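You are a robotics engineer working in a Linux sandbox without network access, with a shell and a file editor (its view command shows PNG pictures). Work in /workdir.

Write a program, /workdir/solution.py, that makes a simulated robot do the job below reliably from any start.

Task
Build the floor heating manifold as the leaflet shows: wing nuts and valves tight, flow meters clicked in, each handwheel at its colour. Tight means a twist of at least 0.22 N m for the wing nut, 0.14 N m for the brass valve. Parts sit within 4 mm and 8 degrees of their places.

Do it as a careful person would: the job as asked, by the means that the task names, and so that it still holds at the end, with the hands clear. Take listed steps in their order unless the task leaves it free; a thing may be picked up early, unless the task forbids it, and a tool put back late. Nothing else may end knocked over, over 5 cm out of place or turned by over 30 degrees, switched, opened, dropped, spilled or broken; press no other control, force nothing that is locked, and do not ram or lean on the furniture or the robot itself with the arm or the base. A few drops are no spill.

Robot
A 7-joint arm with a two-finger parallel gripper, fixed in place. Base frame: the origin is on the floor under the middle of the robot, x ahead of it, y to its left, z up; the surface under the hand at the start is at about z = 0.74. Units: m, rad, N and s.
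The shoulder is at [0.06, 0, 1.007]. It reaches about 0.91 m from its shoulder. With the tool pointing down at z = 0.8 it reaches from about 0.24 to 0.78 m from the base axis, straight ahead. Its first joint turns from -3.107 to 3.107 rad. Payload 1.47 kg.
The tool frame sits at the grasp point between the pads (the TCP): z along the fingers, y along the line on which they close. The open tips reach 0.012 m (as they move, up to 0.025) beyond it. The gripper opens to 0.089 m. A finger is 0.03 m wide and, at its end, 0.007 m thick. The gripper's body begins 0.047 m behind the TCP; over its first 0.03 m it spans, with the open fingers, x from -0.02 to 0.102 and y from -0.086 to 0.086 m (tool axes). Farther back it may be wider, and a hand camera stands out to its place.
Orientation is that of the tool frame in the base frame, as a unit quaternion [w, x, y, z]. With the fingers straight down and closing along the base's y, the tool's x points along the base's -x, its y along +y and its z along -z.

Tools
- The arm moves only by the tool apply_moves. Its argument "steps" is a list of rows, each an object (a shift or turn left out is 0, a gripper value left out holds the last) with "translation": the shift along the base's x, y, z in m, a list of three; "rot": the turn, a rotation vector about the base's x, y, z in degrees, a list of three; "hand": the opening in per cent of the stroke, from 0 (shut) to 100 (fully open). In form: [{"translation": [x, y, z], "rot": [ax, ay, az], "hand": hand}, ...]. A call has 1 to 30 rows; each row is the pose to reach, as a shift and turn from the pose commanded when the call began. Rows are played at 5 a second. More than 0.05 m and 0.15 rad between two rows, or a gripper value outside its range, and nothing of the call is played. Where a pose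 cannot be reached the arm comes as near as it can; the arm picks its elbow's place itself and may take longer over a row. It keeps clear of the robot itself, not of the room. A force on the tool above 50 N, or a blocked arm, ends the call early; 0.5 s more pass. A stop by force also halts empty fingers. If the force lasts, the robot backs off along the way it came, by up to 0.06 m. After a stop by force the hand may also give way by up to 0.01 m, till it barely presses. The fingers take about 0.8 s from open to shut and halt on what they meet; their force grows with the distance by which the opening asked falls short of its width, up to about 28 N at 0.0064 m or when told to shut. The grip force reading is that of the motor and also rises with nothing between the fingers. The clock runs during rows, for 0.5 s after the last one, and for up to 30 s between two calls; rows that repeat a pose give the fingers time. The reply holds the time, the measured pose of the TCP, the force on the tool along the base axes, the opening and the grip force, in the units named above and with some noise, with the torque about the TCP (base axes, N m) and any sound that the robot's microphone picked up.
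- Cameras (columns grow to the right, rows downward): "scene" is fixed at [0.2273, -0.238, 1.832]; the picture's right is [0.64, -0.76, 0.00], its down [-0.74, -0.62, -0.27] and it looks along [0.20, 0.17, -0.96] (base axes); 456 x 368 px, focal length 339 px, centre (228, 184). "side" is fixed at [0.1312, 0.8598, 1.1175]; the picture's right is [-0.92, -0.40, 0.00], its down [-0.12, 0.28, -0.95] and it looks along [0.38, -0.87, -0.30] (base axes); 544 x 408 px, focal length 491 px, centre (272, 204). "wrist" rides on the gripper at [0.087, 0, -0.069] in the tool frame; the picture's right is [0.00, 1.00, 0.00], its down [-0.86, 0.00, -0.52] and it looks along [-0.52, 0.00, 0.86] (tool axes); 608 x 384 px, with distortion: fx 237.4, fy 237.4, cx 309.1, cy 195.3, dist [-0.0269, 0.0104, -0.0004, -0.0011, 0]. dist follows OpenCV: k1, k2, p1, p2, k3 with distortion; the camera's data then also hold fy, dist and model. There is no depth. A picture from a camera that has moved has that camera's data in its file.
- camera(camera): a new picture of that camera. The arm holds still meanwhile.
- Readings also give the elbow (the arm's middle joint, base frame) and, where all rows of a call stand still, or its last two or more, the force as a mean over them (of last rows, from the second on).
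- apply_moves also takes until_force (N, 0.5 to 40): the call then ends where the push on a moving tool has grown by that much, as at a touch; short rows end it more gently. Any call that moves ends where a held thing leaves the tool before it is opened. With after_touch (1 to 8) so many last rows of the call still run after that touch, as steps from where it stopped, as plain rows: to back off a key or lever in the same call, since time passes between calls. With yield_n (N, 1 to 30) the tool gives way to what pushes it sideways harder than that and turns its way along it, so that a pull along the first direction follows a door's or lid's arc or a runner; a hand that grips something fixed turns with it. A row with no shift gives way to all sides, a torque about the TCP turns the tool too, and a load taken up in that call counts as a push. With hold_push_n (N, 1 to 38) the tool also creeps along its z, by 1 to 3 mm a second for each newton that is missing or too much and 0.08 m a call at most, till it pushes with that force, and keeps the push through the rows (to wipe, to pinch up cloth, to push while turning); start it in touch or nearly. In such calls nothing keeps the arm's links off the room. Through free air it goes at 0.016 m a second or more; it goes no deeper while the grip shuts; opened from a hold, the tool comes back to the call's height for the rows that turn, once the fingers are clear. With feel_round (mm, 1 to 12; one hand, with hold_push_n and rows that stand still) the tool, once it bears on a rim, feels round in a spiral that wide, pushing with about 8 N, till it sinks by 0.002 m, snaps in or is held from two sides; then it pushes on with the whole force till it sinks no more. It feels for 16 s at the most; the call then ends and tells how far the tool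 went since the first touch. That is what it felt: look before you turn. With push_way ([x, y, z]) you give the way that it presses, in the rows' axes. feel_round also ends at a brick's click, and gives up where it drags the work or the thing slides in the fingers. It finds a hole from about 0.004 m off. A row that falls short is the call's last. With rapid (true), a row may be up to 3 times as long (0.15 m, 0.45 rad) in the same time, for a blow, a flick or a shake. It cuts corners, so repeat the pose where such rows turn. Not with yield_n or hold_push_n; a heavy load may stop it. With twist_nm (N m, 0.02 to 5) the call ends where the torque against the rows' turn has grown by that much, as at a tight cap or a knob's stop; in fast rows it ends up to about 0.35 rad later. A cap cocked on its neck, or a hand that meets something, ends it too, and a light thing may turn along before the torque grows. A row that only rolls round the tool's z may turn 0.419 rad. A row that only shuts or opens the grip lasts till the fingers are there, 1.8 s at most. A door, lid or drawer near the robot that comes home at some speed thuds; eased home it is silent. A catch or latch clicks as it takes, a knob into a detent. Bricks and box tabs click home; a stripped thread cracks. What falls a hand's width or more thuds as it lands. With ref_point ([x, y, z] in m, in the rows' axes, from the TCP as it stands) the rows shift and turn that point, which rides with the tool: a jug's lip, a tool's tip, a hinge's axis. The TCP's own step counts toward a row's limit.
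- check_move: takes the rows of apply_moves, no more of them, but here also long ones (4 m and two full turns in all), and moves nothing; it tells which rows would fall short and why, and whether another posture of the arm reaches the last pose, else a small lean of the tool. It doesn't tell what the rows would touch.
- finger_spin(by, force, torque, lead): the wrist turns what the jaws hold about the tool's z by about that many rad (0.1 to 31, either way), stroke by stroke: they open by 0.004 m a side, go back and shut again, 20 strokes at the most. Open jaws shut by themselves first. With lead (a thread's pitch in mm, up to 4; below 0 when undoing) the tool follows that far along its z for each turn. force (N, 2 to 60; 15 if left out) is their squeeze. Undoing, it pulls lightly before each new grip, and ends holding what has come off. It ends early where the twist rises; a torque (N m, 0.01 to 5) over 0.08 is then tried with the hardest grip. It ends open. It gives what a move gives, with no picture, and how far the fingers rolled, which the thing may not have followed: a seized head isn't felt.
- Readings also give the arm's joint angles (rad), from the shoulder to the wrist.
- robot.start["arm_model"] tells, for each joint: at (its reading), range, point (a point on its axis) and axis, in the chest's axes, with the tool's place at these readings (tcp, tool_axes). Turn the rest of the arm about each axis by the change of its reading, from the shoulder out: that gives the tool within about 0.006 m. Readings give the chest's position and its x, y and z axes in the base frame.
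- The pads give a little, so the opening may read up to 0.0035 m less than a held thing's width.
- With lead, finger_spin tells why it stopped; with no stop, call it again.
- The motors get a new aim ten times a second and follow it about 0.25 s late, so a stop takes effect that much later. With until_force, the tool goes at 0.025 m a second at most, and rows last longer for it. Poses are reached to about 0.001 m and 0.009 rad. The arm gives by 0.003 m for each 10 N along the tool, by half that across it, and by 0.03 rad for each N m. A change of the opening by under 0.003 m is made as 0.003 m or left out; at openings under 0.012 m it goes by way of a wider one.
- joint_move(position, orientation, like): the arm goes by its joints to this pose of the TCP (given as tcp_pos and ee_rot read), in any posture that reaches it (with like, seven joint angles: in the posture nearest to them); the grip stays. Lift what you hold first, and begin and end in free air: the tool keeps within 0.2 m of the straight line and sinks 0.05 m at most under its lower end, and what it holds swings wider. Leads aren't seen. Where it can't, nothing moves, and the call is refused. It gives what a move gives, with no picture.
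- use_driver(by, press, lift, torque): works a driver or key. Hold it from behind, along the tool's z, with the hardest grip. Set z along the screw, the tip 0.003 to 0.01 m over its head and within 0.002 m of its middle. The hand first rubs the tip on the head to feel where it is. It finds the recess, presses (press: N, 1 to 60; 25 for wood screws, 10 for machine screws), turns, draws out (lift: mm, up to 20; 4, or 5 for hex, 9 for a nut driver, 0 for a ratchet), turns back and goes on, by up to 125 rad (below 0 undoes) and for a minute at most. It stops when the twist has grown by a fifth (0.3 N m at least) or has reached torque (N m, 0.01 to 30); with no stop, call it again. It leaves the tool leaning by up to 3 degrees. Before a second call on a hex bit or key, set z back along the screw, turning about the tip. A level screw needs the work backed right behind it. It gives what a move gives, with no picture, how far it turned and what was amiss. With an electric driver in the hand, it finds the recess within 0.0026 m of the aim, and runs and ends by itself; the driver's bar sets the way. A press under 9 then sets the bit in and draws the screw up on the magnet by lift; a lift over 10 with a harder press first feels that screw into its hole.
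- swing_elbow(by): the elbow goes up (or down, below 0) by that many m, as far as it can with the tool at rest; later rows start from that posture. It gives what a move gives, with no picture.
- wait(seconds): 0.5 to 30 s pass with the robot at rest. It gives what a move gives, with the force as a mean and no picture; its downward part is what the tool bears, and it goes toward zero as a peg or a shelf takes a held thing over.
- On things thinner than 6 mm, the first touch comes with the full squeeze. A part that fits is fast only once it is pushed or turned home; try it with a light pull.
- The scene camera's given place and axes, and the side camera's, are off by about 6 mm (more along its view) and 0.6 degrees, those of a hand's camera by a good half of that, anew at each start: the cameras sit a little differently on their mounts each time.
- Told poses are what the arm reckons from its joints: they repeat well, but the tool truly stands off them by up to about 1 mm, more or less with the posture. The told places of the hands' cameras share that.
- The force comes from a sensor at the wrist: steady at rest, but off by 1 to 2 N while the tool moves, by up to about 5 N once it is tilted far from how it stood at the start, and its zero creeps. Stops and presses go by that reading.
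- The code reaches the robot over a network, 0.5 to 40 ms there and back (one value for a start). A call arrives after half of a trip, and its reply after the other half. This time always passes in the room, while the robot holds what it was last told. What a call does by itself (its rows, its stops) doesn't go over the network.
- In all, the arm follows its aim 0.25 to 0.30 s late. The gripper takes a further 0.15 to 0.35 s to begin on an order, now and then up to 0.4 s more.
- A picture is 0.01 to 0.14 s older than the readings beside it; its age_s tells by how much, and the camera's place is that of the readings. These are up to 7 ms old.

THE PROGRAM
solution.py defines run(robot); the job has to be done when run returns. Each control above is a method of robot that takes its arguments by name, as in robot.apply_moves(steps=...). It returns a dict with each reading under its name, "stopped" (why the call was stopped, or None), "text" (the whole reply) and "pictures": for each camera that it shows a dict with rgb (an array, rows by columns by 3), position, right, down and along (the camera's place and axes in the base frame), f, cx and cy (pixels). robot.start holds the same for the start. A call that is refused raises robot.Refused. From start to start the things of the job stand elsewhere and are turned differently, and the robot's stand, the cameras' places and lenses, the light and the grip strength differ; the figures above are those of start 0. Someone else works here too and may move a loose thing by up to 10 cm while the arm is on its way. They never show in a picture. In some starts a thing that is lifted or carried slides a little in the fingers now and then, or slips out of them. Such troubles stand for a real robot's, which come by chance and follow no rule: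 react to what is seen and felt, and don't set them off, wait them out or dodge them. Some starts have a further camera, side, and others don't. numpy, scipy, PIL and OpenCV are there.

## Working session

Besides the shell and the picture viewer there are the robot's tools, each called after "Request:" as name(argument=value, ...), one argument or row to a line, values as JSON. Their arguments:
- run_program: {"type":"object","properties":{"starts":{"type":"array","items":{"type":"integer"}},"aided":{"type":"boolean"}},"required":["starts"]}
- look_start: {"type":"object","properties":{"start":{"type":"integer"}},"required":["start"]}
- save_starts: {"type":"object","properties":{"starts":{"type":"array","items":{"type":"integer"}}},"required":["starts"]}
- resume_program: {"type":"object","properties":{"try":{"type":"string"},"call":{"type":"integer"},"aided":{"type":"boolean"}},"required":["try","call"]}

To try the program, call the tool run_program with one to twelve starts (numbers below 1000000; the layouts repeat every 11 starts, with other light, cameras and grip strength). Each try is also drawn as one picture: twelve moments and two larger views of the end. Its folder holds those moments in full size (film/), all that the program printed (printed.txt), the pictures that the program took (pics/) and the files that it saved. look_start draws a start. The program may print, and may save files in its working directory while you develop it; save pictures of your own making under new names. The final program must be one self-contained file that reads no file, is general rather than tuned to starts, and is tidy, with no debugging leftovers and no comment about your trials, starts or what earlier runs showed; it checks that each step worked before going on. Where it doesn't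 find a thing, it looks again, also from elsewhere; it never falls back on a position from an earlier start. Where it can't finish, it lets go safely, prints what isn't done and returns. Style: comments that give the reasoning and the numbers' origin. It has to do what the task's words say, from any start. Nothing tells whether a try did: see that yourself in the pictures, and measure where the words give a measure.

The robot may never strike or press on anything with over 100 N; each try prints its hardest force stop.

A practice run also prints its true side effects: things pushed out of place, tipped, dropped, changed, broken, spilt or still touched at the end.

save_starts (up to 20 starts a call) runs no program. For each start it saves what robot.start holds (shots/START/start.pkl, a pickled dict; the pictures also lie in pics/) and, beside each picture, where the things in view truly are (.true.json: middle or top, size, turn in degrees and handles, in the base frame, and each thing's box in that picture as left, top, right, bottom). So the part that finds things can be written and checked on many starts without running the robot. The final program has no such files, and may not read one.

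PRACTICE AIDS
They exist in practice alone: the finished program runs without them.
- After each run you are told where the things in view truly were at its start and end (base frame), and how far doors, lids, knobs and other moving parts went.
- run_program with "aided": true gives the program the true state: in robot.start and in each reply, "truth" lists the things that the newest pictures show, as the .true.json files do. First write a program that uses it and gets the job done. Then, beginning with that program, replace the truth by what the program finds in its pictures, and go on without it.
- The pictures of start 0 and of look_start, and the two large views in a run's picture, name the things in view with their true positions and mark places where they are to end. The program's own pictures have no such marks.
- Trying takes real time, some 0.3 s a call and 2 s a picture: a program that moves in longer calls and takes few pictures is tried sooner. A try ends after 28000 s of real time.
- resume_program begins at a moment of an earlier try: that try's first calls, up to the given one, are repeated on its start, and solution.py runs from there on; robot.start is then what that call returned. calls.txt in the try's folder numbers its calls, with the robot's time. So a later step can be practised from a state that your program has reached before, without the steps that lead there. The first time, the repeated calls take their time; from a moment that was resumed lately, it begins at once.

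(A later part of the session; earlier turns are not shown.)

```bash
cd /workdir && wc -l src/*.py && cat src/i_job.py
```

```text
  119 src/a_core.py
  151 src/b_view.py
  167 src/c_shapes.py
  138 src/d_match.py
  155 src/e_find.py
   89 src/f_arm.py
  186 src/g_bench.py
  190 src/h_plan.py
  229 src/i_job.py
 1424 total


# ---------------------------------------------------------------- the job

# Heights in mm: of each part's origin over the table once it is built in, and how far above that it first touches.
SEATED = {"bar": 51, "strap": 68, "nut": 74, "meter": 70.5, "valve": 70, "wheel": 96}
ENTRY = {"bar": 12, "strap": 14, "nut": 8, "meter": 6.5, "valve": 7, "wheel": 12}
PITCH = {"nut": 1.25, "valve": 1.5}
TIGHT = {"nut": 0.22, "valve": 0.14}
# Where a part is tried next if it does not go in: rings 1.3 mm apart, about the play of the ports and holes.
OFFSETS = [0 * Z] + [turn(Z * (a + 15 * r) * DEG) @ X * 1.3 * r * MM for r in (1, 2) for a in range(0, 360, 60)]


class Job:
    """Builds the manifold in the leaflet's order."""

    def __init__(self, robot):
        self.arm = Arm(robot)
        self.bench = Bench(self.arm)
        self.planner = Planner(self.bench)

    def build(self):
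        bench = self.bench
        bench.take_stock()
        red, blue = [self.install(kind, bench.board @ Pose(p=Y * y * MM))
                     for kind, y in (("red bar", BAR_ROW), ("blue bar", -BAR_ROW))]
        for kind, x in product(("strap", "nut"), STUDS):
            self.install(kind, bench.board @ Pose(p=X * x * MM))
        for kind, bar in ("meter", red), ("valve", blue):
            self.measure(bar)
            parts = [self.install(kind, bar.pose @ Pose(p=X * x * MM)) for x in STATIONS]
        for colour, valve in zip(bench.colours, parts):
            self.install(f"{colour} wheel", valve.pose)

    def install(self, kind, place):
        """Brings a part of this kind to its seat over the place. Whatever goes wrong, it looks again and retries."""
        bench = self.bench
        seat = Pose(place.R, np.r_[place.p[:2], bench.table + SEATED[family(kind)] * MM])
        for _ in range(14):
            self.sought = bench.board.p
            try:
                things = [t for t in bench.things if t.kind == kind and t.loose]
                plan = self.planner.best(things, seat)
                if plan is None:
                    self.shove(things)
                    continue
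                plan = self.pick(plan, seat)
                if plan.builds:
                    self.fasten(plan.thing, plan.goal)
                    plan.thing.loose = False
                    return plan.thing
                self.put_down(plan.goal)
            except Trouble as trouble:
                print(f"{kind}: {trouble}; looking again")
                self.let_go()
                bench.search(kind, self.sought)
        raise Trouble(f"a {kind} could not be built in")

    # ------------------------------------------------------------ fetching

    def shove(self, things):
        sweep = self.planner.shove(things)
        if sweep is None:
            raise Trouble("none is in reach")
        thing, start, shift = sweep
        self.sought = thing.middle
        self.arm.fingers(0)
        self.bench.travel(start.back(HOVER))
        self.arm.reach(start, 0.7 * MM, until_force=6)
        self.arm.step(shift, until_force=15)
        self.arm.step(-0.1 * shift)
        self.arm.reach(self.arm.pose.back(HOVER))
        self.bench.things.remove(thing)
        self.bench.search(thing.kind, thing.middle + shift)

    def pick(self, plan, seat):
        """Takes the part up after a last look at it from close by; returns the plan as it then stands."""
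        arm, bench, thing = self.arm, self.bench, plan.thing
        self.sought = thing.middle
        arm.fingers(plan.grasp.opening)
        bench.travel((thing.pose @ plan.grasp.tool).back(HOVER))
        if not bench.confirm(thing):
            raise Trouble("it is not where it was")
        plan = self.planner.best([thing], seat)
        if plan is None:
            raise Trouble("no grasp fits")
        tool, grasp = thing.pose @ plan.grasp.tool, plan.grasp
        if abs(arm.opening - grasp.opening) > 2 * MM:
            arm.fingers(grasp.opening)
        if norm(turn_vector(tool.R @ arm.pose.R.T)) > 0.3:
            bench.travel(tool.back(HOVER))
        thing.failures.append(tool.R)
        arm.reach(tool.back(30 * MM), 1.2 * MM)
        arm.reach(tool, 0.8 * MM, pace=5 * MM, until_force=6)
        arm.fingers(0)
        # The pads centre the part between them; what the hand is off in the other two directions stays.
        off = tool.inv()(arm.pose.p) * [1, 0, 1]
        bench.held, bench.grasp = thing, grasp._replace(tool=grasp.tool @ Pose(p=off))
        self.check_hold()
        bench.look()
        arm.step(Z * 25 * MM, pace=8 * MM)
        self.check_hold()
        thing.failures.pop()
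        return plan

    def check_hold(self):
        """The opening reads up to 3.5 mm less than the width, and a hexagon may turn from its corners to its flats."""
        if not -5 * MM < self.arm.opening - self.bench.grasp.width < 4 * MM:
            raise Trouble("it is not in the fingers as it should be")

    def put_down(self, goal):
        arm, bench, thing = self.arm, self.bench, self.bench.held
        tool = goal @ bench.grasp.tool
        bench.travel(tool.shifted(Z * 20 * MM))
        bench.look()
        if arm.opening < 3 * MM:
            raise Trouble("it has slipped out")
        self.sought = goal.p
        arm.step(-Z * 27 * MM, pace=2 * MM, until_force=3)
        self.release(bench.grasp.opening)
        if thing.upright:
            thing.pose = Pose(turn(Z * heading(goal.R[:, 0])), np.r_[thing.pose.p[:2], bench.table - thing.shape.corners[:, 2].min()])

    def release(self, opening):
        """Opens the fingers and draws them back along their length."""
        arm, bench = self.arm, self.bench
        bench.held.pose, bench.held = arm.pose @ bench.grasp.tool.inv(), None
        arm.fingers(opening)
        arm.reach(arm.pose.back(45 * MM).shifted(Z * 5 * MM), pace=12 * MM)

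    def let_go(self):
        """Frees the hand after something went wrong; what it still holds is put down on the table."""
        arm, bench, thing = self.arm, self.bench, self.bench.held
        if thing and arm.opening > 3 * MM:
            arm.step(Z * 25 * MM, pace=5 * MM, until_force=10)
            self.planner.obstacles = bench.obstacles()
            R = (arm.pose @ bench.grasp.tool.inv()).R
            goal = self.planner.spot_for(thing, bench.grasp, Pose(R, -Z * (thing.shape.corners @ R[2]).min()))
            return self.put_down(goal)
        bench.held = None
        arm.step(-arm.pose.R[:, 2] * 30 * MM, pace=10 * MM)

    # ------------------------------------------------------------ fastening

    def measure(self, bar):
        """The ports' places follow from the bar's, which has some play in its saddles."""
        views = [view for x in (-0.05, 0.05) for view in
                 self.bench.gaze(bar.pose((x, 0, 0)), [(0, -25, 0.2), (70 * np.sign(x), -10, 0.2)])]
        for size in 1, 0.3:
            score, _ = fit(bar, views, self.bench.others(bar), size * on_table(2 * MM, 0.01))
        return score

    def fasten(self, thing, goal):
        arm, bench, kind = self.arm, self.bench, family(thing.kind)
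        tool = goal @ bench.grasp.tool
        bench.travel(tool.shifted(Z * (ENTRY[kind] + 20) * MM))
        self.check_hold()
        self.sought = goal.p
        engage = {"bar": self.lower, "strap": self.lower, "meter": self.push, "wheel": self.push}.get(kind, self.start_thread)
        for offset in OFFSETS:
            arm.reach(tool.shifted(offset + Z * (ENTRY[kind] + 4) * MM), 0.6 * MM)
            bench.look()
            if engage(kind, tool):
                break
            arm.step(Z * (tool.p[2] + (ENTRY[kind] + 4) * MM - arm.pose.p[2]), pace=3 * MM)
            self.check_hold()
        else:
            raise Trouble("it does not go in")
        if kind in PITCH:
            self.tighten(kind)
        self.release(bench.grasp.width + 12 * MM)
        thing.pose = Pose(turn(Z * heading(thing.pose.R[:, 0])), np.r_[thing.pose.p[:2], goal.p[2]])
        bench.look()
        if kind == "wheel":
            arm.fingers(0)
            top = Pose(arm.pose.R, thing.pose(Z * 22 * MM)).back(fingertip(0))
            arm.reach(top.back(8 * MM))
            arm.step(-Z * 16 * MM, pace=MM, until_force=2)
            arm.step(-Z * 20 * MM, pace=MM, until_force=36)
            arm.reach(top.back(30 * MM))

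    def lower(self, kind, tool):
        """The 9 N are a bar's weight and a light push."""
        self.arm.step(-Z * (ENTRY[kind] + 10) * MM, pace=2 * MM, until_force=9)
        return self.arm.pose.p[2] < tool.p[2] + 2 * MM

    def push(self, kind, tool):
        """Push fits take up to 35 N. At 5 mm a second the stop comes some 4 N late, still short of the robot's 50."""
        arm = self.arm
        arm.step(-Z * 10 * MM, pace=MM, until_force=2)
        arm.step(-Z * (ENTRY[kind] + 16) * MM, pace=MM, until_force=36)
        return arm.pose.p[2] < tool.p[2] + 1.5 * MM

    def start_thread(self, kind, tool):
        """Turns the part under a light push; a thread that has caught then holds against a pull."""
        arm = self.arm
        arm.step(-Z * 10 * MM, pace=MM, until_force=2)
        arm.step(spin=-Z * (2.6 - arm.joints[6]), hold_push_n=4)
        arm.step(Z * 4.5 * MM, pace=1.5 * MM)
        if arm.force[2] < -2.5:
            arm.step(-Z * 2.7 * MM)
            return True
        arm.step(Z * 4 * MM)
        arm.step(spin=Z * (arm.joints[6] + 2.1))
        return False

    def tighten(self, kind):
        """Half turns, after which both the wings and the hexagon lie in the pads as before."""
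        arm = self.arm
        for _ in range(20):
            arm.fingers(0.052 if kind == "nut" else 0.036)
            arm.step(spin=Z * np.pi)
            arm.fingers(0)
            if arm.step(-Z * PITCH[kind] * MM / 2, -Z * np.pi, twist_nm=TIGHT[kind]):
                for _ in range(12):
                    if arm.joints[6] > 2.9:
                        break
                    arm.step(spin=-Z * 4 * DEG)
                    if arm.torque[2] > 2 * TIGHT[kind]:
                        return
        raise Trouble("it does not get tight")


def run(robot):
    job = Job(robot)
    try:
        job.build()
    except Trouble as trouble:
        print(trouble)
```

```bash
cd /workdir && cat src/g_bench.py
```

```text
# ---------------------------------------------------------------- the bench

# The hand camera in the tool's frame, as the robot's data give it; it looks straight down at a tilt of -31 degrees.
CAMERA = Pose(np.array([[0, 1, 0], [-0.856, 0, -0.517], [-0.517, 0, 0.856]]).T, (0.087, 0, -0.069))
OVERHEAD = -31 * DEG
PARTS = {"rack": 1, "red bar": 1, "blue bar": 1, "strap": 2, **{f"{name} wheel": 1 for name in WHEEL_COLOURS},
         "meter": 4, "valve": 4, "nut": 2}
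# The least score that counts as a find: plain bright shapes match better than glass and gleaming metal do.
LEAST = {"rack": 0.8, "bar": 0.58, "strap": 0.8, "wheel": 0.72, "meter": 0.52, "valve": 0.46, "nut": 0.55}
# From 0.36 m up the camera sees 0.9 x 0.4 m, so these places round the board cover the bench with a wide overlap.
SURVEY = [(-0.33, 0, 0), (0, -0.12, 0), (0.3, -0.12, 0), (0.36, 0.05, 0), (0.15, 0.12, 0)]


class Bench:
    """What stands on the table, as the hand camera has seen it, and safe ways through it."""

    def __init__(self, arm):
        self.arm, self.kinematics = arm, arm.kinematics
        self.table, self.mount, self.table_colour = 0.74, Pose(), None
        self.things, self.held, self.grasp = [], None, None

    def others(self, thing):
        return [t for t in self.things if t is not thing]

    def obstacles(self, but=None):
        return Obstacles(self.table, self.others(but or self.held))

    def inward(self, point):
        return heading(self.kinematics.points[0] - point)

    # ------------------------------------------------------------ moving

    def room(self, obstacles, joints):
        """The clearance of arm, hand and load from the things, and the height of hand and load over the table."""
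        tool, points, _ = self.kinematics.forward(joints)
        solids = [(hand(self.arm.opening), tool)]
        if self.held:
            solids.append((self.held.shape, tool @ self.grasp.tool.inv()))
        return (min(obstacles.arm_gap(points), *(obstacles.gap(*solid) for solid in solids)),
                min(obstacles.height(*solid) for solid in solids))

    def raised(self, pose, height):
        """The pose lifted to this height, and drawn in if it is out of reach there; with its joint angles."""
        inward = turn(Z * self.inward(pose.p)) @ X
        for draw in range(0, 200, 25):
            lifted = pose.shifted(Z * max(0, self.table + height - pose.p[2]) + inward * draw * MM)
            joints = self.kinematics.solve(lifted, self.arm.joints if pose is self.arm.pose else None)
            if joints is not None:
                return lifted, joints
        return None, None

    def travel(self, target):
        """Goes up, over and down to the pose, on the lowest way that clears everything.

        75 mm over the table also clears loose parts that have been moved since they were seen."""
        obstacles = self.obstacles()
        for height in 0.11, 0.14, 0.17, 0.2, 0.24, 0.29, 0.35:
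            (leave, first), (arrive, last) = self.raised(self.arm.pose, height), self.raised(target, height)
            if leave and arrive:
                path = np.linspace(first, last, 3 + 2 * int(np.abs(last - first).max() / 0.2))
                if all(gap > 22 * MM and over > 75 * MM for gap, over in (self.room(obstacles, q) for q in path)):
                    self.arm.reach(leave)
                    self.arm.swing(path)
                    return self.arm.reach(target)
        raise Trouble("there is no clear way")

    # ------------------------------------------------------------ looking

    def look(self):
        picture = self.arm.robot.camera(camera="wrist")["pictures"]["wrist"]
        view = View(picture, self.mount, self.arm.pose, self.arm.opening)
        return view if self.table_colour is None else read_picture(view, self.table_colour)

    def gaze(self, point, sides, count=None):
        """Views of the point from the first count of these sides that the arm can take.

        A side is the camera's azimuth (0: looking at the robot), the hand's tilt and the distance."""
        views, obstacles = [], self.obstacles()
        for azimuth, tilt, distance in sides:
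            R = tool_axes(self.inward(point) + azimuth * DEG, tilt * DEG)
            pose = Pose(R, point - R @ CAMERA(Z * distance))
            joints = self.kinematics.solve(pose)
            if len(views) != count and joints is not None and min(self.room(obstacles, joints)) > 25 * MM:
                try:
                    self.travel(pose)
                    views.append(self.look())
                except Trouble:
                    pass
        return views

    def survey(self, azimuth=0):
        sides = [(azimuth, -31, 0.36), (azimuth, -20, 0.33), (0, -31, 0.36), (180 - 30, 0, 0.36)]
        return [view for place in SURVEY for view in self.gaze(self.board(place), sides, 1)]

    def find_board(self):
        start = self.arm.robot.start["pictures"]
        board = spot_board(View(start["wrist"], Pose()), self.table) or spot_board(View(start["scene"], Pose()), self.table)
        for distance, azimuth in product((0.5, 0.65), (40, 0, 80, -40, -80)):
            if board is None:
                # From 0.45 m the fingers stay above the leaflet, wherever that stands.
                for view in self.gaze(turn(Z * azimuth * DEG) @ X * distance + Z * self.table, [(0, -20, 0.45)]):
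                    board = spot_board(view, self.table)
        if board is None:
            raise Trouble("the board is not in sight")
        return board

    def take_stock(self):
        """Finds and measures the board, reads its colour labels and finds all parts."""
        self.board = self.find_board()
        for view in self.gaze(self.board.p, [(0, -31, 0.36)]):
            self.board = spot_board(view, self.table) or self.board
        # Until the leaflet has been seen, the hand keeps out of the whole space behind the board.
        self.things = [Thing("board", self.board, False)]
        self.things += [Thing("leaflet", self.board @ Pose(p=(x, 0.19, 0)), False) for x in (-0.2, 0.2)]
        sides = [(0, -31, 0.3), (0, 0, 0.24), (-70, -5, 0.22), (-135, -20, 0.26), (70, -5, 0.22), (135, -20, 0.26)]
        close, wide = self.gaze(self.board((0, -0.02, BOARD_TOP * MM)), sides), self.survey()
        self.board, self.mount = calibrate(close + wide[1::3], self.board)
        self.table, self.things[0].pose = self.board.p[2], self.board
        beside = self.board(np.array(list(product(np.r_[-500:-190:10, 190:500:10], range(-150, 150, 10), [0]))) * MM)
        colours = []
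        for view in wide:
            view.camera = view.told @ self.mount
            colours.append(view.sample(log_colour(view.rgb), beside[None])[0][view.shows(beside)])
        self.table_colour = np.median(np.vstack(colours), 0)[:2]
        for view in close + wide:
            read_picture(view, self.table_colour)
        self.colours = self.read_labels(close)
        self.things[1:] = Search(wide, self.board, self.things[:1]).leaflet() or self.things[1:]
        self.update(wide)
        if self.missing():
            self.update(wide + self.survey(60))
        # Where things rest there is table, also to put a part down on.
        self.table_top = Delaunay([t.middle[:2] for t in self.things if t.kind != "leaflet"])

    def read_labels(self, views):
        """The colour of the label before each station."""
        patches = self.board(np.array([[(x + d, y, BOARD_TOP) for d in range(-16, 17, 2)] for x, y, *_ in LABELS[2:]]) * MM)
        likeness = {name: sum(view.sample(view.looks[colour], patches).mean(1) for view in views)
                    for name, colour in WHEEL_COLOURS.items()}
        return max(permutations(likeness), key=lambda names: sum(likeness[name][i] for i, name in enumerate(names)))

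    def missing(self):
        counts = {kind: count - sum(t.kind == kind for t in self.things) for kind, count in PARTS.items()}
        return {kind: count for kind, count in counts.items() if count}

    def update(self, views):
        """Forgets the loose things that these views do not show in their places, and finds those that are missing."""
        search = Search(views, self.board, self.things)
        for thing in [t for t in self.things if t.loose]:
            solid = [t for t in self.others(thing) if t.kind != "rack" or not search.in_rack(thing)]
            score, seen = fit(thing, search.best_views(thing), solid, on_table(1.5 * MM, 0.03))
            if seen > 0.7 and score < LEAST[family(thing.kind)]:
                self.things.remove(thing)
        for kind, count in self.missing().items():
            self.things += search.find(kind, count, LEAST[family(kind)])

    def search(self, kind, near):
        """Looks for a part: round the place where it was last, then over the whole bench, then from other sides."""
        sides = [(0, -31, 0.3), (70, -10, 0.28), (-70, -10, 0.28), (150, 0, 0.3), (-150, 0, 0.3), (150, 15, 0.36)]
        self.arm.fingers(STROKE)
        views = self.gaze(np.r_[near[:2], self.table], sides, 3)
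        for azimuth in None, 0, 60, -60:
            if azimuth is not None:
                views += self.survey(azimuth)
            self.update(views)
            if kind not in self.missing():
                return

    def confirm(self, thing):
        """Measures a part from where the hand stands. Tells whether it is there."""
        view, others = self.look(), [t for t in self.others(thing) if t.kind != "rack"]
        angle = min(0.15, 3 * MM / thing.shape.radius)
        if thing.upright:
            angle = {"valve": 0.3, "meter": 0, "wheel": 0}.get(family(thing.kind), angle)
        freedom, rolls = on_table(3 * MM, angle), thing.kind == "nut" and not thing.upright
        if rolls:
            freedom = np.vstack([freedom, np.r_[0.2 * thing.pose.R[:, 2], 0, 0, 0]])
        for size in 1, 0.4:
            score, seen = fit(thing, [view], others, size * freedom, tries=90)
        if rolls:
            axis = thing.pose.R[:, 2]
            wings = unit(np.cross(Z, axis))
            thing.pose = Pose(np.array([wings, np.cross(axis, wings), axis]).T, thing.pose.p)
        return score > LEAST[family(thing.kind)] * min(1, seen / 0.6)
```

```bash
cd /workdir && cat src/h_plan.py
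```

```text
# ---------------------------------------------------------------- planning grasps

# A pinch: the point between the pads and the direction in which they close, in the part's frame; the width there,
# and how far the fingertips may pass that point (mm); whether the part can be built in by it.
Pinch = namedtuple("Pinch", "middle closing width depths builds")


def round_about(height, width, depths, builds, angles=range(0, 180, 15)):
    return [Pinch(Z * height, turn(Z * a * DEG) @ X, width, depths, builds) for a in angles]


ANY_DEPTH = (9, 7, 5, 3.5)
PINCHES = {
    "bar": [Pinch(Z * 7, Y, 34, (10, 7, 4, 1), True)],
    "strap": [Pinch(Z * 2.5 + Y * y, X, 22, (6,), y == 0) for y in (0, -25, 25, -50, 50)],
    "nut": [Pinch(Z * 5.5, Y, 16, (3.5,), True), Pinch(Z * 15.5, X, 42, (8.2, 5), False),
            Pinch(Z * 10.5, Z, 21, ANY_DEPTH, False)],
    # Held by its glass, a meter bears with its collar on the fingertips and cannot slip under the push.
    "meter": round_about(34, 15.5, (6,), True) + round_about(20.5, 25, ANY_DEPTH, False)
             + [Pinch(Z * 28.5, Z, 57, ANY_DEPTH, False)],
    "valve": round_about(14.5, 23.4, (5, 3.5), True, (30, 90, 150)) + round_about(14.5, 27, ANY_DEPTH, False, (0, 60, 120))
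             + [Pinch(Z * 19, Z, 38, ANY_DEPTH, False)],
    "wheel": round_about(13, 30, ANY_DEPTH, True) + [Pinch(Z * 11, Z, 22, ANY_DEPTH, False)],
}
# How far a part may lean when it is let go: a third of the angle at which it would topple from its foot.
LEAN = {"meter": 6, "valve": 9, "nut": 18, "wheel": 15, "strap": 0, "bar": 0}
HOVER = 55 * MM

Grasp = namedtuple("Grasp", "tool width opening")  # the tool's pose in the part's frame
Plan = namedtuple("Plan", "cost thing grasp goal builds")  # the goal is the part's next pose


class Planner:
    """Chooses the next part and grasp: into its seat at once, or to a free spot where a better grasp can follow.

    A lying part is taken from the side and stood up; one that is hemmed in or far off is first laid nearer."""

    def __init__(self, bench):
        self.bench, self.kinematics = bench, bench.kinematics

    def strain(self, tool):
        """What it costs that a pose is near the arm's limits: infinite where it is out of reach."""
        q = self.kinematics.solve(tool)
        if q is None:
            return np.inf
        return 4 * (max(0, 0.8 - q[3]) + max(0, q[3] - 2.9) + max(0, 0.3 - abs(q[5])) + max(0, abs(q[6]) - 2.7))

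    def options(self, thing):
        """Each way to point the fingers at each pinch whose pads would be about level: its cost and what it is good for.

        Each further regrasp costs 10, more than any awkwardness."""
        kind = family(thing.kind)
        for pinch, sign in product(PINCHES[kind], (1, -1)):
            y = sign * thing.pose.R @ pinch.closing
            z = unit(y * y[2] - Z + 1e-9 * X)
            for tilt in np.arange(-50, 51, 5) * DEG if abs(y[2]) < np.sin(33 * DEG) else ():
                R = turn(y * tilt) @ np.array([np.cross(y, z), y, z]).T
                slant = np.arccos(np.clip(-R[:, 2] @ thing.pose.R[:, 2], -1, 1))
                cost = abs(tilt) + 4 * abs(y[2]) + abs(wrap(heading(-R[:, 0]) - self.bench.inward(thing.middle))) / 8
                cost += norm(pinch.middle[:2]) / 25 + 2 * sum(norm(turn_vector(R @ failed.T)) < 0.3 for failed in thing.failures)
                if pinch.builds and slant < (50 if kind in ("bar", "strap") else 2.6) * DEG:
                    yield cost, thing, "build", pinch, R
                if len(pinch.depths) > 1 or thing.upright:
                    if slant < 92 * DEG:
                        yield cost + 10, thing, "stand", pinch, R
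                    if not thing.upright and len(RESTS[kind]) > 1:
                        yield cost + 20, thing, "lay", pinch, R

    def best(self, things, seat):
        """The cheapest plan for one of these parts, or None."""
        surroundings, best = {thing: self.bench.obstacles(thing) for thing in things}, None
        for cost, thing, purpose, pinch, R in sorted(chain(*map(self.options, things)), key=lambda option: option[0]):
            if best and cost > best.cost - 0.3:
                break
            self.obstacles = surroundings[thing]
            grasps = list(islice(self.grasps(thing, pinch, R, purpose), 4))
            if grasps:
                extra, grasp, attitude = min(grasps, key=lambda g: g[0])
                tool = thing.pose @ grasp.tool
                cost += extra + self.strain(tool) + self.strain(tool.back(HOVER)) + self.strain(tool.shifted(Z * 25 * MM))
                if cost < (best.cost if best else np.inf) and self.fits(tool, grasp.width, 0):
                    goal = self.seat_for(thing, grasp, seat) if purpose == "build" else self.spot_for(thing, grasp, attitude)
                    best = Plan(cost, thing, grasp, goal, purpose == "build") if goal else best
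        return best

    def grasps(self, thing, pinch, R, purpose):
        """The places of the pinch on the pads, and the openings, with which the hand fits in; the surest first."""
        middle, width, near = thing.pose(pinch.middle * MM), pinch.width * MM, None
        places = [(abs(shift) / 8 + (max(pinch.depths) - depth) / (1 if thing.kind == "nut" else 5), shift, depth)
                  for shift, depth in product((0,) if purpose == "build" else (0, -3, 3, -6, 6, -9, 9), pinch.depths)]
        for cost, shift, depth in sorted(places):
            tool = Pose(R, middle - R @ (shift * MM, 0, fingertip(width) - depth * MM))
            floor, held = self.obstacles.height(hand(width), tool), thing.pose.inv() @ tool
            # A lying nut may have rolled on its hub till a wing touches the table: there the tips have to brush it.
            brushes = thing.kind == "nut" and depth > 8 and floor > -0.5 * MM
            if floor < 1.2 * MM and not brushes:
                continue
            lean, attitude = (0, None) if purpose == "build" else self.set_down(thing, held, width, purpose)
            if lean is None:
                continue
            if near is None:
                if self.kinematics.solve(tool) is None:
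                    return
                near, itself = self.obstacles.around(hand(width + 10 * MM), tool, 20 * MM), Obstacles(0, [thing])
            for play in 7 * MM, 4.5 * MM, 3 * MM:
                opened = hand(width + 2 * play)
                gap = min(near.gap(opened, tool, 5 * MM), near.height(opened, tool) + 2 * MM)
                if gap > (2.5 * MM if play > 3 * MM else 1.2 * MM):
                    gap = min(gap, near.gap(hand(width), tool, 5 * MM), self.obstacles.gap(opened, tool.back(25 * MM), 5 * MM))
                    if gap > 1.2 * MM and itself.gap(hand(width + 3 * MM), tool, MM) > 0.4 * MM:
                        cost += 5 * lean + max(0, 2 - floor / MM) * (not brushes) + 4 * MM / gap + 4 * MM / min(play, 5 * MM) - 1.6
                        yield cost, Grasp(held, width, width + 2 * play), attitude
                    break

    def set_down(self, thing, held, width, purpose):
        """The part's lean and its attitude on the table, such that the hand stays above the table; or None."""
        if purpose == "lay":
            axis, rest = thing.pose.R[:, 2], next(R for R, _ in RESTS[family(thing.kind)] if R[2, 2] < 0.9)
            choices = [(0, turn(unit(np.cross(Z, axis)) * (np.arccos(rest[2, 2]) - np.arccos(axis[2]))) @ thing.pose.R)]
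        else:
            pivot = unit(np.cross(Z, held.R[:, 2]) + 1e-9 * X)
            choices = ((lean, turn(pivot * lean)) for lean in np.arange(0, LEAN[family(thing.kind)] + 1, 3) * DEG)
        for lean, R in choices:
            attitude = Pose(R, -Z * (thing.shape.corners @ R[2]).min())
            if all(Obstacles(0).height(hand(width + play), attitude @ held) > 1.2 * MM for play in (0, 12 * MM)):
                return lean, attitude
        return None, None

    def fits(self, tool, opening, margin):
        """Whether arm and hand can stand at this pose."""
        joints = self.kinematics.solve(tool)
        return (joints is not None and self.obstacles.arm_gap(self.kinematics.forward(joints)[1]) > 15 * MM
                and self.obstacles.gap(hand(opening), tool) > margin)

    def seat_for(self, thing, grasp, seat):
        """The seat, turned as the part's symmetry allows. What is to be screwed starts with the wrist wound back."""
        kind = family(thing.kind)
        goals = [seat.turned(Z * a * DEG) for a in range(0, 360, {"bar": 360, "strap": 180}.get(kind, 20))]
        wanted = self.bench.inward(seat.p) + (120 * DEG if kind in ("nut", "valve") else 0)
        for goal in sorted(goals, key=lambda g: abs(wrap(heading(-(g @ grasp.tool).R[:, 0]) - wanted))):
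            tool = goal @ grasp.tool
            if self.strain(tool) + self.strain(tool.shifted(Z * HOVER)) < 2.5 and self.fits(tool, grasp.width + 8 * MM, 0.5 * MM):
                return goal
        return None

    def spot_for(self, thing, grasp, attitude):
        """A pose on the bare table, at an easy reach and with as much room round it as can be had."""
        bench, shoulder = self.bench, self.kinematics.points[0]
        spots = bench.board(np.array(list(product(np.arange(-0.6, 0.65, 0.025), np.arange(-0.3, 0.3, 0.025), [0]))))
        spots = spots[bench.table_top.find_simplex(spots[:, :2]) >= 0]
        free = cKDTree(self.obstacles.points[::5, :2]).query(spots[:, :2])[0] - thing.shape.radius
        worth = np.minimum(free, 0.08) - 0.3 * np.abs(norm((spots - shoulder)[:, :2], axis=1) - 0.53)
        order = [k for k in np.argsort(-worth) if free[k] > 15 * MM][:24:3]
        # The yaw is that of the camera, for a lying part in the grasp that is to stand it up.
        # With the camera looking across the arm, the wrist stays high even where the hand lies low.
        lies = attitude.R[2, 2] < 0.5
        camera = attitude.R[:, 2] if lies else (attitude @ grasp.tool).R[:, 0]
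        for spot, yaw in product(spots[order], np.array([90, -90, 60, -60, 120, -120, 30, -30, 0]) * DEG):
            goal = Pose(turn(Z * (bench.inward(spot) + yaw - heading(-camera))), spot) @ attitude
            tools = [goal @ grasp.tool, (goal @ grasp.tool).back(HOVER).shifted(Z * 0.03)]
            tools += [Pose(tool_axes(bench.inward(spot) + yaw, 20 * DEG), spot + Z * 25 * MM)] * int(lies)
            if all(self.strain(tool) < 0.5 and self.fits(tool, grasp.opening, 10 * MM) for tool in tools):
                return goal
        return None

    def shove(self, things):
        """Where no grasp fits: a sweep of the shut fingers that brings a part out. The part, the start and the shift.

        The tips sweep just over the table, or over the board or the rack where the part lies against one of them."""
        options = []
        for thing, angle in product(things, np.arange(0, 360, 15) * DEG):
            obstacles, way = self.bench.obstacles(thing), turn(Z * angle) @ X
            rooms = [obstacles.gap(thing.shape, thing.pose.shifted(way * d * MM), 25 * MM) for d in (0, 10, 25, 40)]
            if min(rooms) > min(rooms[0], 0) - 1.5 * MM and self.bench.table_top.find_simplex((thing.middle + way * 0.04)[:2]) >= 0:
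                options.append((rooms[-1] + rooms[1] + 5 * MM * np.cos(angle - self.bench.inward(thing.middle)), thing, way))
        for _, thing, way in sorted(options, key=lambda option: -option[0]):
            self.obstacles, itself = self.bench.obstacles(thing), Obstacles(0, [thing])
            outward = turn(Z * self.bench.inward(thing.middle)) @ Y
            for height, tilt, side in product((2, 13.5, 17.5), (0, 12, 24, 36), (90, -90)):
                R = turn(outward * tilt * DEG) @ tool_axes(heading(way) + side * DEG)
                through = Pose(R, thing.middle).back(fingertip(0))
                through = through.shifted(Z * (height * MM - self.obstacles.height(hand(0), through)))
                run_up = next(d for d in np.arange(10, 200, 2) * MM if itself.gap(hand(0), through.shifted(-way * d)) > 3 * MM)
                start = through.shifted(-way * run_up)
                tools = [start.back(HOVER), start.back(15 * MM)] + [start.shifted(way * d * MM) for d in (0, 15, 30, 45)]
                if itself.gap(hand(0), through) < -2.5 * MM and all(self.fits(tool, 0, MM) for tool in tools):
                    return thing, start, way * 45 * MM
        return None
```

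```bash
cd /workdir && cat src/f_arm.py src/a_core.py
```

```text
# ---------------------------------------------------------------- the arm

STROKE = 0.089


class Arm:
    """The robot's controls, and what its last reply told."""

    def __init__(self, robot):
        self.robot, self.kinematics = robot, Kinematics(robot.start)
        self.read(robot.start)

    def read(self, reply):
        self.pose, self.joints = tool_pose(reply), np.array(reply["joint angles"])
        self.opening, self.stopped, self.text = reply["opening"], bool(reply["stopped"]), reply["text"]
        self.force, self.torque = np.array(reply["contact_force"]), np.array(reply["wrist_torque"])

    def step(self, shift=0 * Z, spin=0 * Z, pace=30 * MM, **guards):
        """A straight move in rows of at most pace, the last one twice to come to rest. Tells whether it was stopped."""
        rolls = norm(shift) < MM and norm(np.cross(spin, self.pose.R[:, 2])) < 0.02 * norm(spin)
        count = int(np.ceil(max(1, norm(shift) / pace, norm(spin) / (0.4 if rolls else 0.14))))
        for done in range(0, count, 29):
            parts = np.arange(1, min(29, count - done) + 1) / count
            rows = [{"translation": (shift * k).tolist(), "rot": (spin * k / DEG).tolist()} for k in (*parts, parts[-1])]
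            self.read(self.robot.apply_moves(steps=rows, **guards))
            if self.stopped:
                break
        return self.stopped

    def reach(self, target, within=3 * MM, **options):
        """Goes straight to the pose. The joints move in jerks of about 1 mm, so it may take another pass or two."""
        for _ in range(3):
            shift, spin = target.p - self.pose.p, turn_vector(target.R @ self.pose.R.T)
            if norm(shift) < within and norm(spin) < 0.012:
                return
            if self.step(shift, spin, **options):
                raise Trouble("the hand was stopped on its way")
        if norm(target.p - self.pose.p) > within + 1.5 * MM:
            raise Trouble("the arm falls short")

    def swing(self, path):
        """Follows a path of joint angles: in one go, or by rows where the robot finds no way of its own."""
        poses = [self.kinematics.forward(q)[0] for q in path]
        x, y, z, w = Rotation.from_matrix(poses[-1].R).as_quat()
        try:
            self.read(self.robot.joint_move(position=poses[-1].p.tolist(), orientation=[w, x, y, z], like=path[-1].tolist()))
        except self.robot.Refused:
            for pose in poses[2::2]:
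                self.reach(pose, 10 * MM)
        if self.stopped:
            raise Trouble("the hand was stopped on its way")

    def fingers(self, opening):
        self.read(self.robot.apply_moves(steps=[{"hand": 100 * min(1.0, opening / STROKE)}, {}]))


class Obstacles:
    """The table's top and points on the surfaces of things, to measure clearances against."""

    def __init__(self, table, things=(), points=np.zeros((0, 3))):
        self.table, self.points = table, np.vstack([points] + [t.pose(t.shape.skin) for t in things])

    def distances(self, shape, pose, most):
        local = pose.inv()(self.points)
        near = ((local > shape.corners.min(0) - most) & (local < shape.corners.max(0) + most)).all(1)
        distances = np.full(len(local), most)
        distances[near] = shape.distance(local[near])
        return distances

    def around(self, shape, pose, within):
        return Obstacles(self.table, points=self.points[self.distances(shape, pose, within) < within])

    def gap(self, shape, pose, most=30 * MM):
        """The room between the shape at this pose and the things."""
        return self.distances(shape, pose, most).min(initial=most)

    def height(self, shape, pose):
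        return pose(shape.corners)[:, 2].min() - self.table

    def arm_gap(self, joints):
        """The room round forearm and wrist, taken as 60 mm thick about the line through their joints."""
        line = np.vstack([np.linspace(joints[3], joints[5], 8), np.linspace(joints[5], joints[6], 3)])
        return cdist(line, self.points[::10]).min(initial=line[:, 2].min() - self.table) - 60 * MM


def hand(opening):
    return hand_shape(round(opening / MM))
from collections import namedtuple
from functools import cached_property, lru_cache
from itertools import chain, islice, permutations, product

import cv2
import numpy as np
from numpy.linalg import norm
from scipy.ndimage import map_coordinates
from scipy.optimize import least_squares
from scipy.spatial import ConvexHull, Delaunay, cKDTree
from scipy.spatial.distance import cdist
from scipy.spatial.transform import Rotation

MM, DEG = 0.001, np.pi / 180
X, Y, Z = np.eye(3)


class Trouble(Exception):
    """A step did not work; the caller looks again and retries, or gives up."""


# ---------------------------------------------------------------- geometry

def turn(vector):
    """The rotation matrix of a rotation vector."""
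    return cv2.Rodrigues(np.asarray(vector, float))[0]


def turn_vector(R):
    return Rotation.from_matrix(R).as_rotvec()


def unit(v):
    return v / norm(v)


def heading(v):
    return np.arctan2(v[1], v[0])


def wrap(angle, period=2 * np.pi):
    return (angle + period / 2) % period - period / 2


class Pose:
    """A rigid frame: axes R (as columns) and origin p."""

    def __init__(self, R=np.eye(3), p=(0, 0, 0)):
        self.R, self.p = np.array(R, float), np.array(p, float)

    def __matmul__(self, other):
        return Pose(self.R @ other.R, self(other.p))

    def __call__(self, points):
        return np.asarray(points) @ self.R.T + self.p

    def inv(self):
        return Pose(self.R.T, -self.p @ self.R)

    def shifted(self, by):
        return Pose(self.R, self.p + by)

    def turned(self, vector, about=None):
        about, R = self.p if about is None else about, turn(vector)
        return Pose(R @ self.R, about + R @ (self.p - about))

    def back(self, distance):
        """This tool pose, drawn back along its fingers."""
        return self.shifted(-distance * self.R[:, 2])


def tool_axes(azimuth, tilt=0.0):
    """Fingers down, the hand camera looking toward the azimuth; a tilt above 0 points the fingers that way too."""
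    return turn(Z * azimuth) @ turn(-Y * tilt) @ np.diag([-1.0, 1, -1])


def tool_pose(reply):
    w, x, y, z = reply["ee_rot"]
    return Pose(Rotation.from_quat([x, y, z, w]).as_matrix(), reply["tcp_pos"])


class Kinematics:
    """The arm's model from robot.start, to know reach and posture before a move is asked for."""

    def __init__(self, start):
        model = start["arm_model"]
        chest = Pose(np.array(start["chest axes"]).T, start["chest position"])
        self.at = np.array(model["at"])
        self.low, self.high = np.array(model["range"]).T
        self.points = chest(model["point"])
        self.axes = np.array([chest.R @ unit(np.array(a)) for a in model["axis"]])
        self.tool = chest @ Pose(np.array(model["tool_axes"]).T, model["tcp"])
        self.cross = np.array([np.cross(np.eye(3), a) for a in self.axes])

    def forward(self, q):
        """The tool's pose, and a point and the direction of each joint's axis."""
        d = (q - self.at)[:, None, None]
        turns = np.eye(3) + np.sin(d) * self.cross + (1 - np.cos(d)) * (self.cross @ self.cross)
        R, t, points, axes = np.eye(3), np.zeros(3), np.empty((7, 3)), np.empty((7, 3))
        for i in range(7):
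            points[i], axes[i] = R @ self.points[i] + t, R @ self.axes[i]
            R = R @ turns[i]
            t = points[i] - R @ self.points[i]
        return Pose(R, t) @ self.tool, points, axes

    def solve(self, pose, near=None):
        """Joint angles with the elbow up (third joint near 0), or None where the pose is out of reach."""
        q = np.array([heading(pose.p - self.points[0]), 0.2, 0, 1.8, 0, 1.4, 0]) if near is None else near
        for _ in range(40):
            tool, points, axes = self.forward(q)
            miss = np.r_[pose.p - tool.p, 0.3 * turn_vector(pose.R @ tool.R.T), -0.01 * q[2]]
            J = np.vstack([np.cross(axes, tool.p - points).T, 0.3 * axes.T, 0.01 * np.eye(7)[2]])
            step = np.linalg.solve(J.T @ J + 1e-4 * np.eye(7), J.T @ miss)
            q = q + step * min(1, 0.5 / np.abs(step).max())
            q[6] = wrap(q[6])
            q[:6] = np.clip(q[:6], self.low[:6] + 0.05, self.high[:6] - 0.05)
            if np.abs(step).max() < 1e-3:
                break
        return q if norm(miss[:6]) < 1.5 * MM and self.low[6] + 0.03 < q[6] < self.high[6] - 0.03 else None
```

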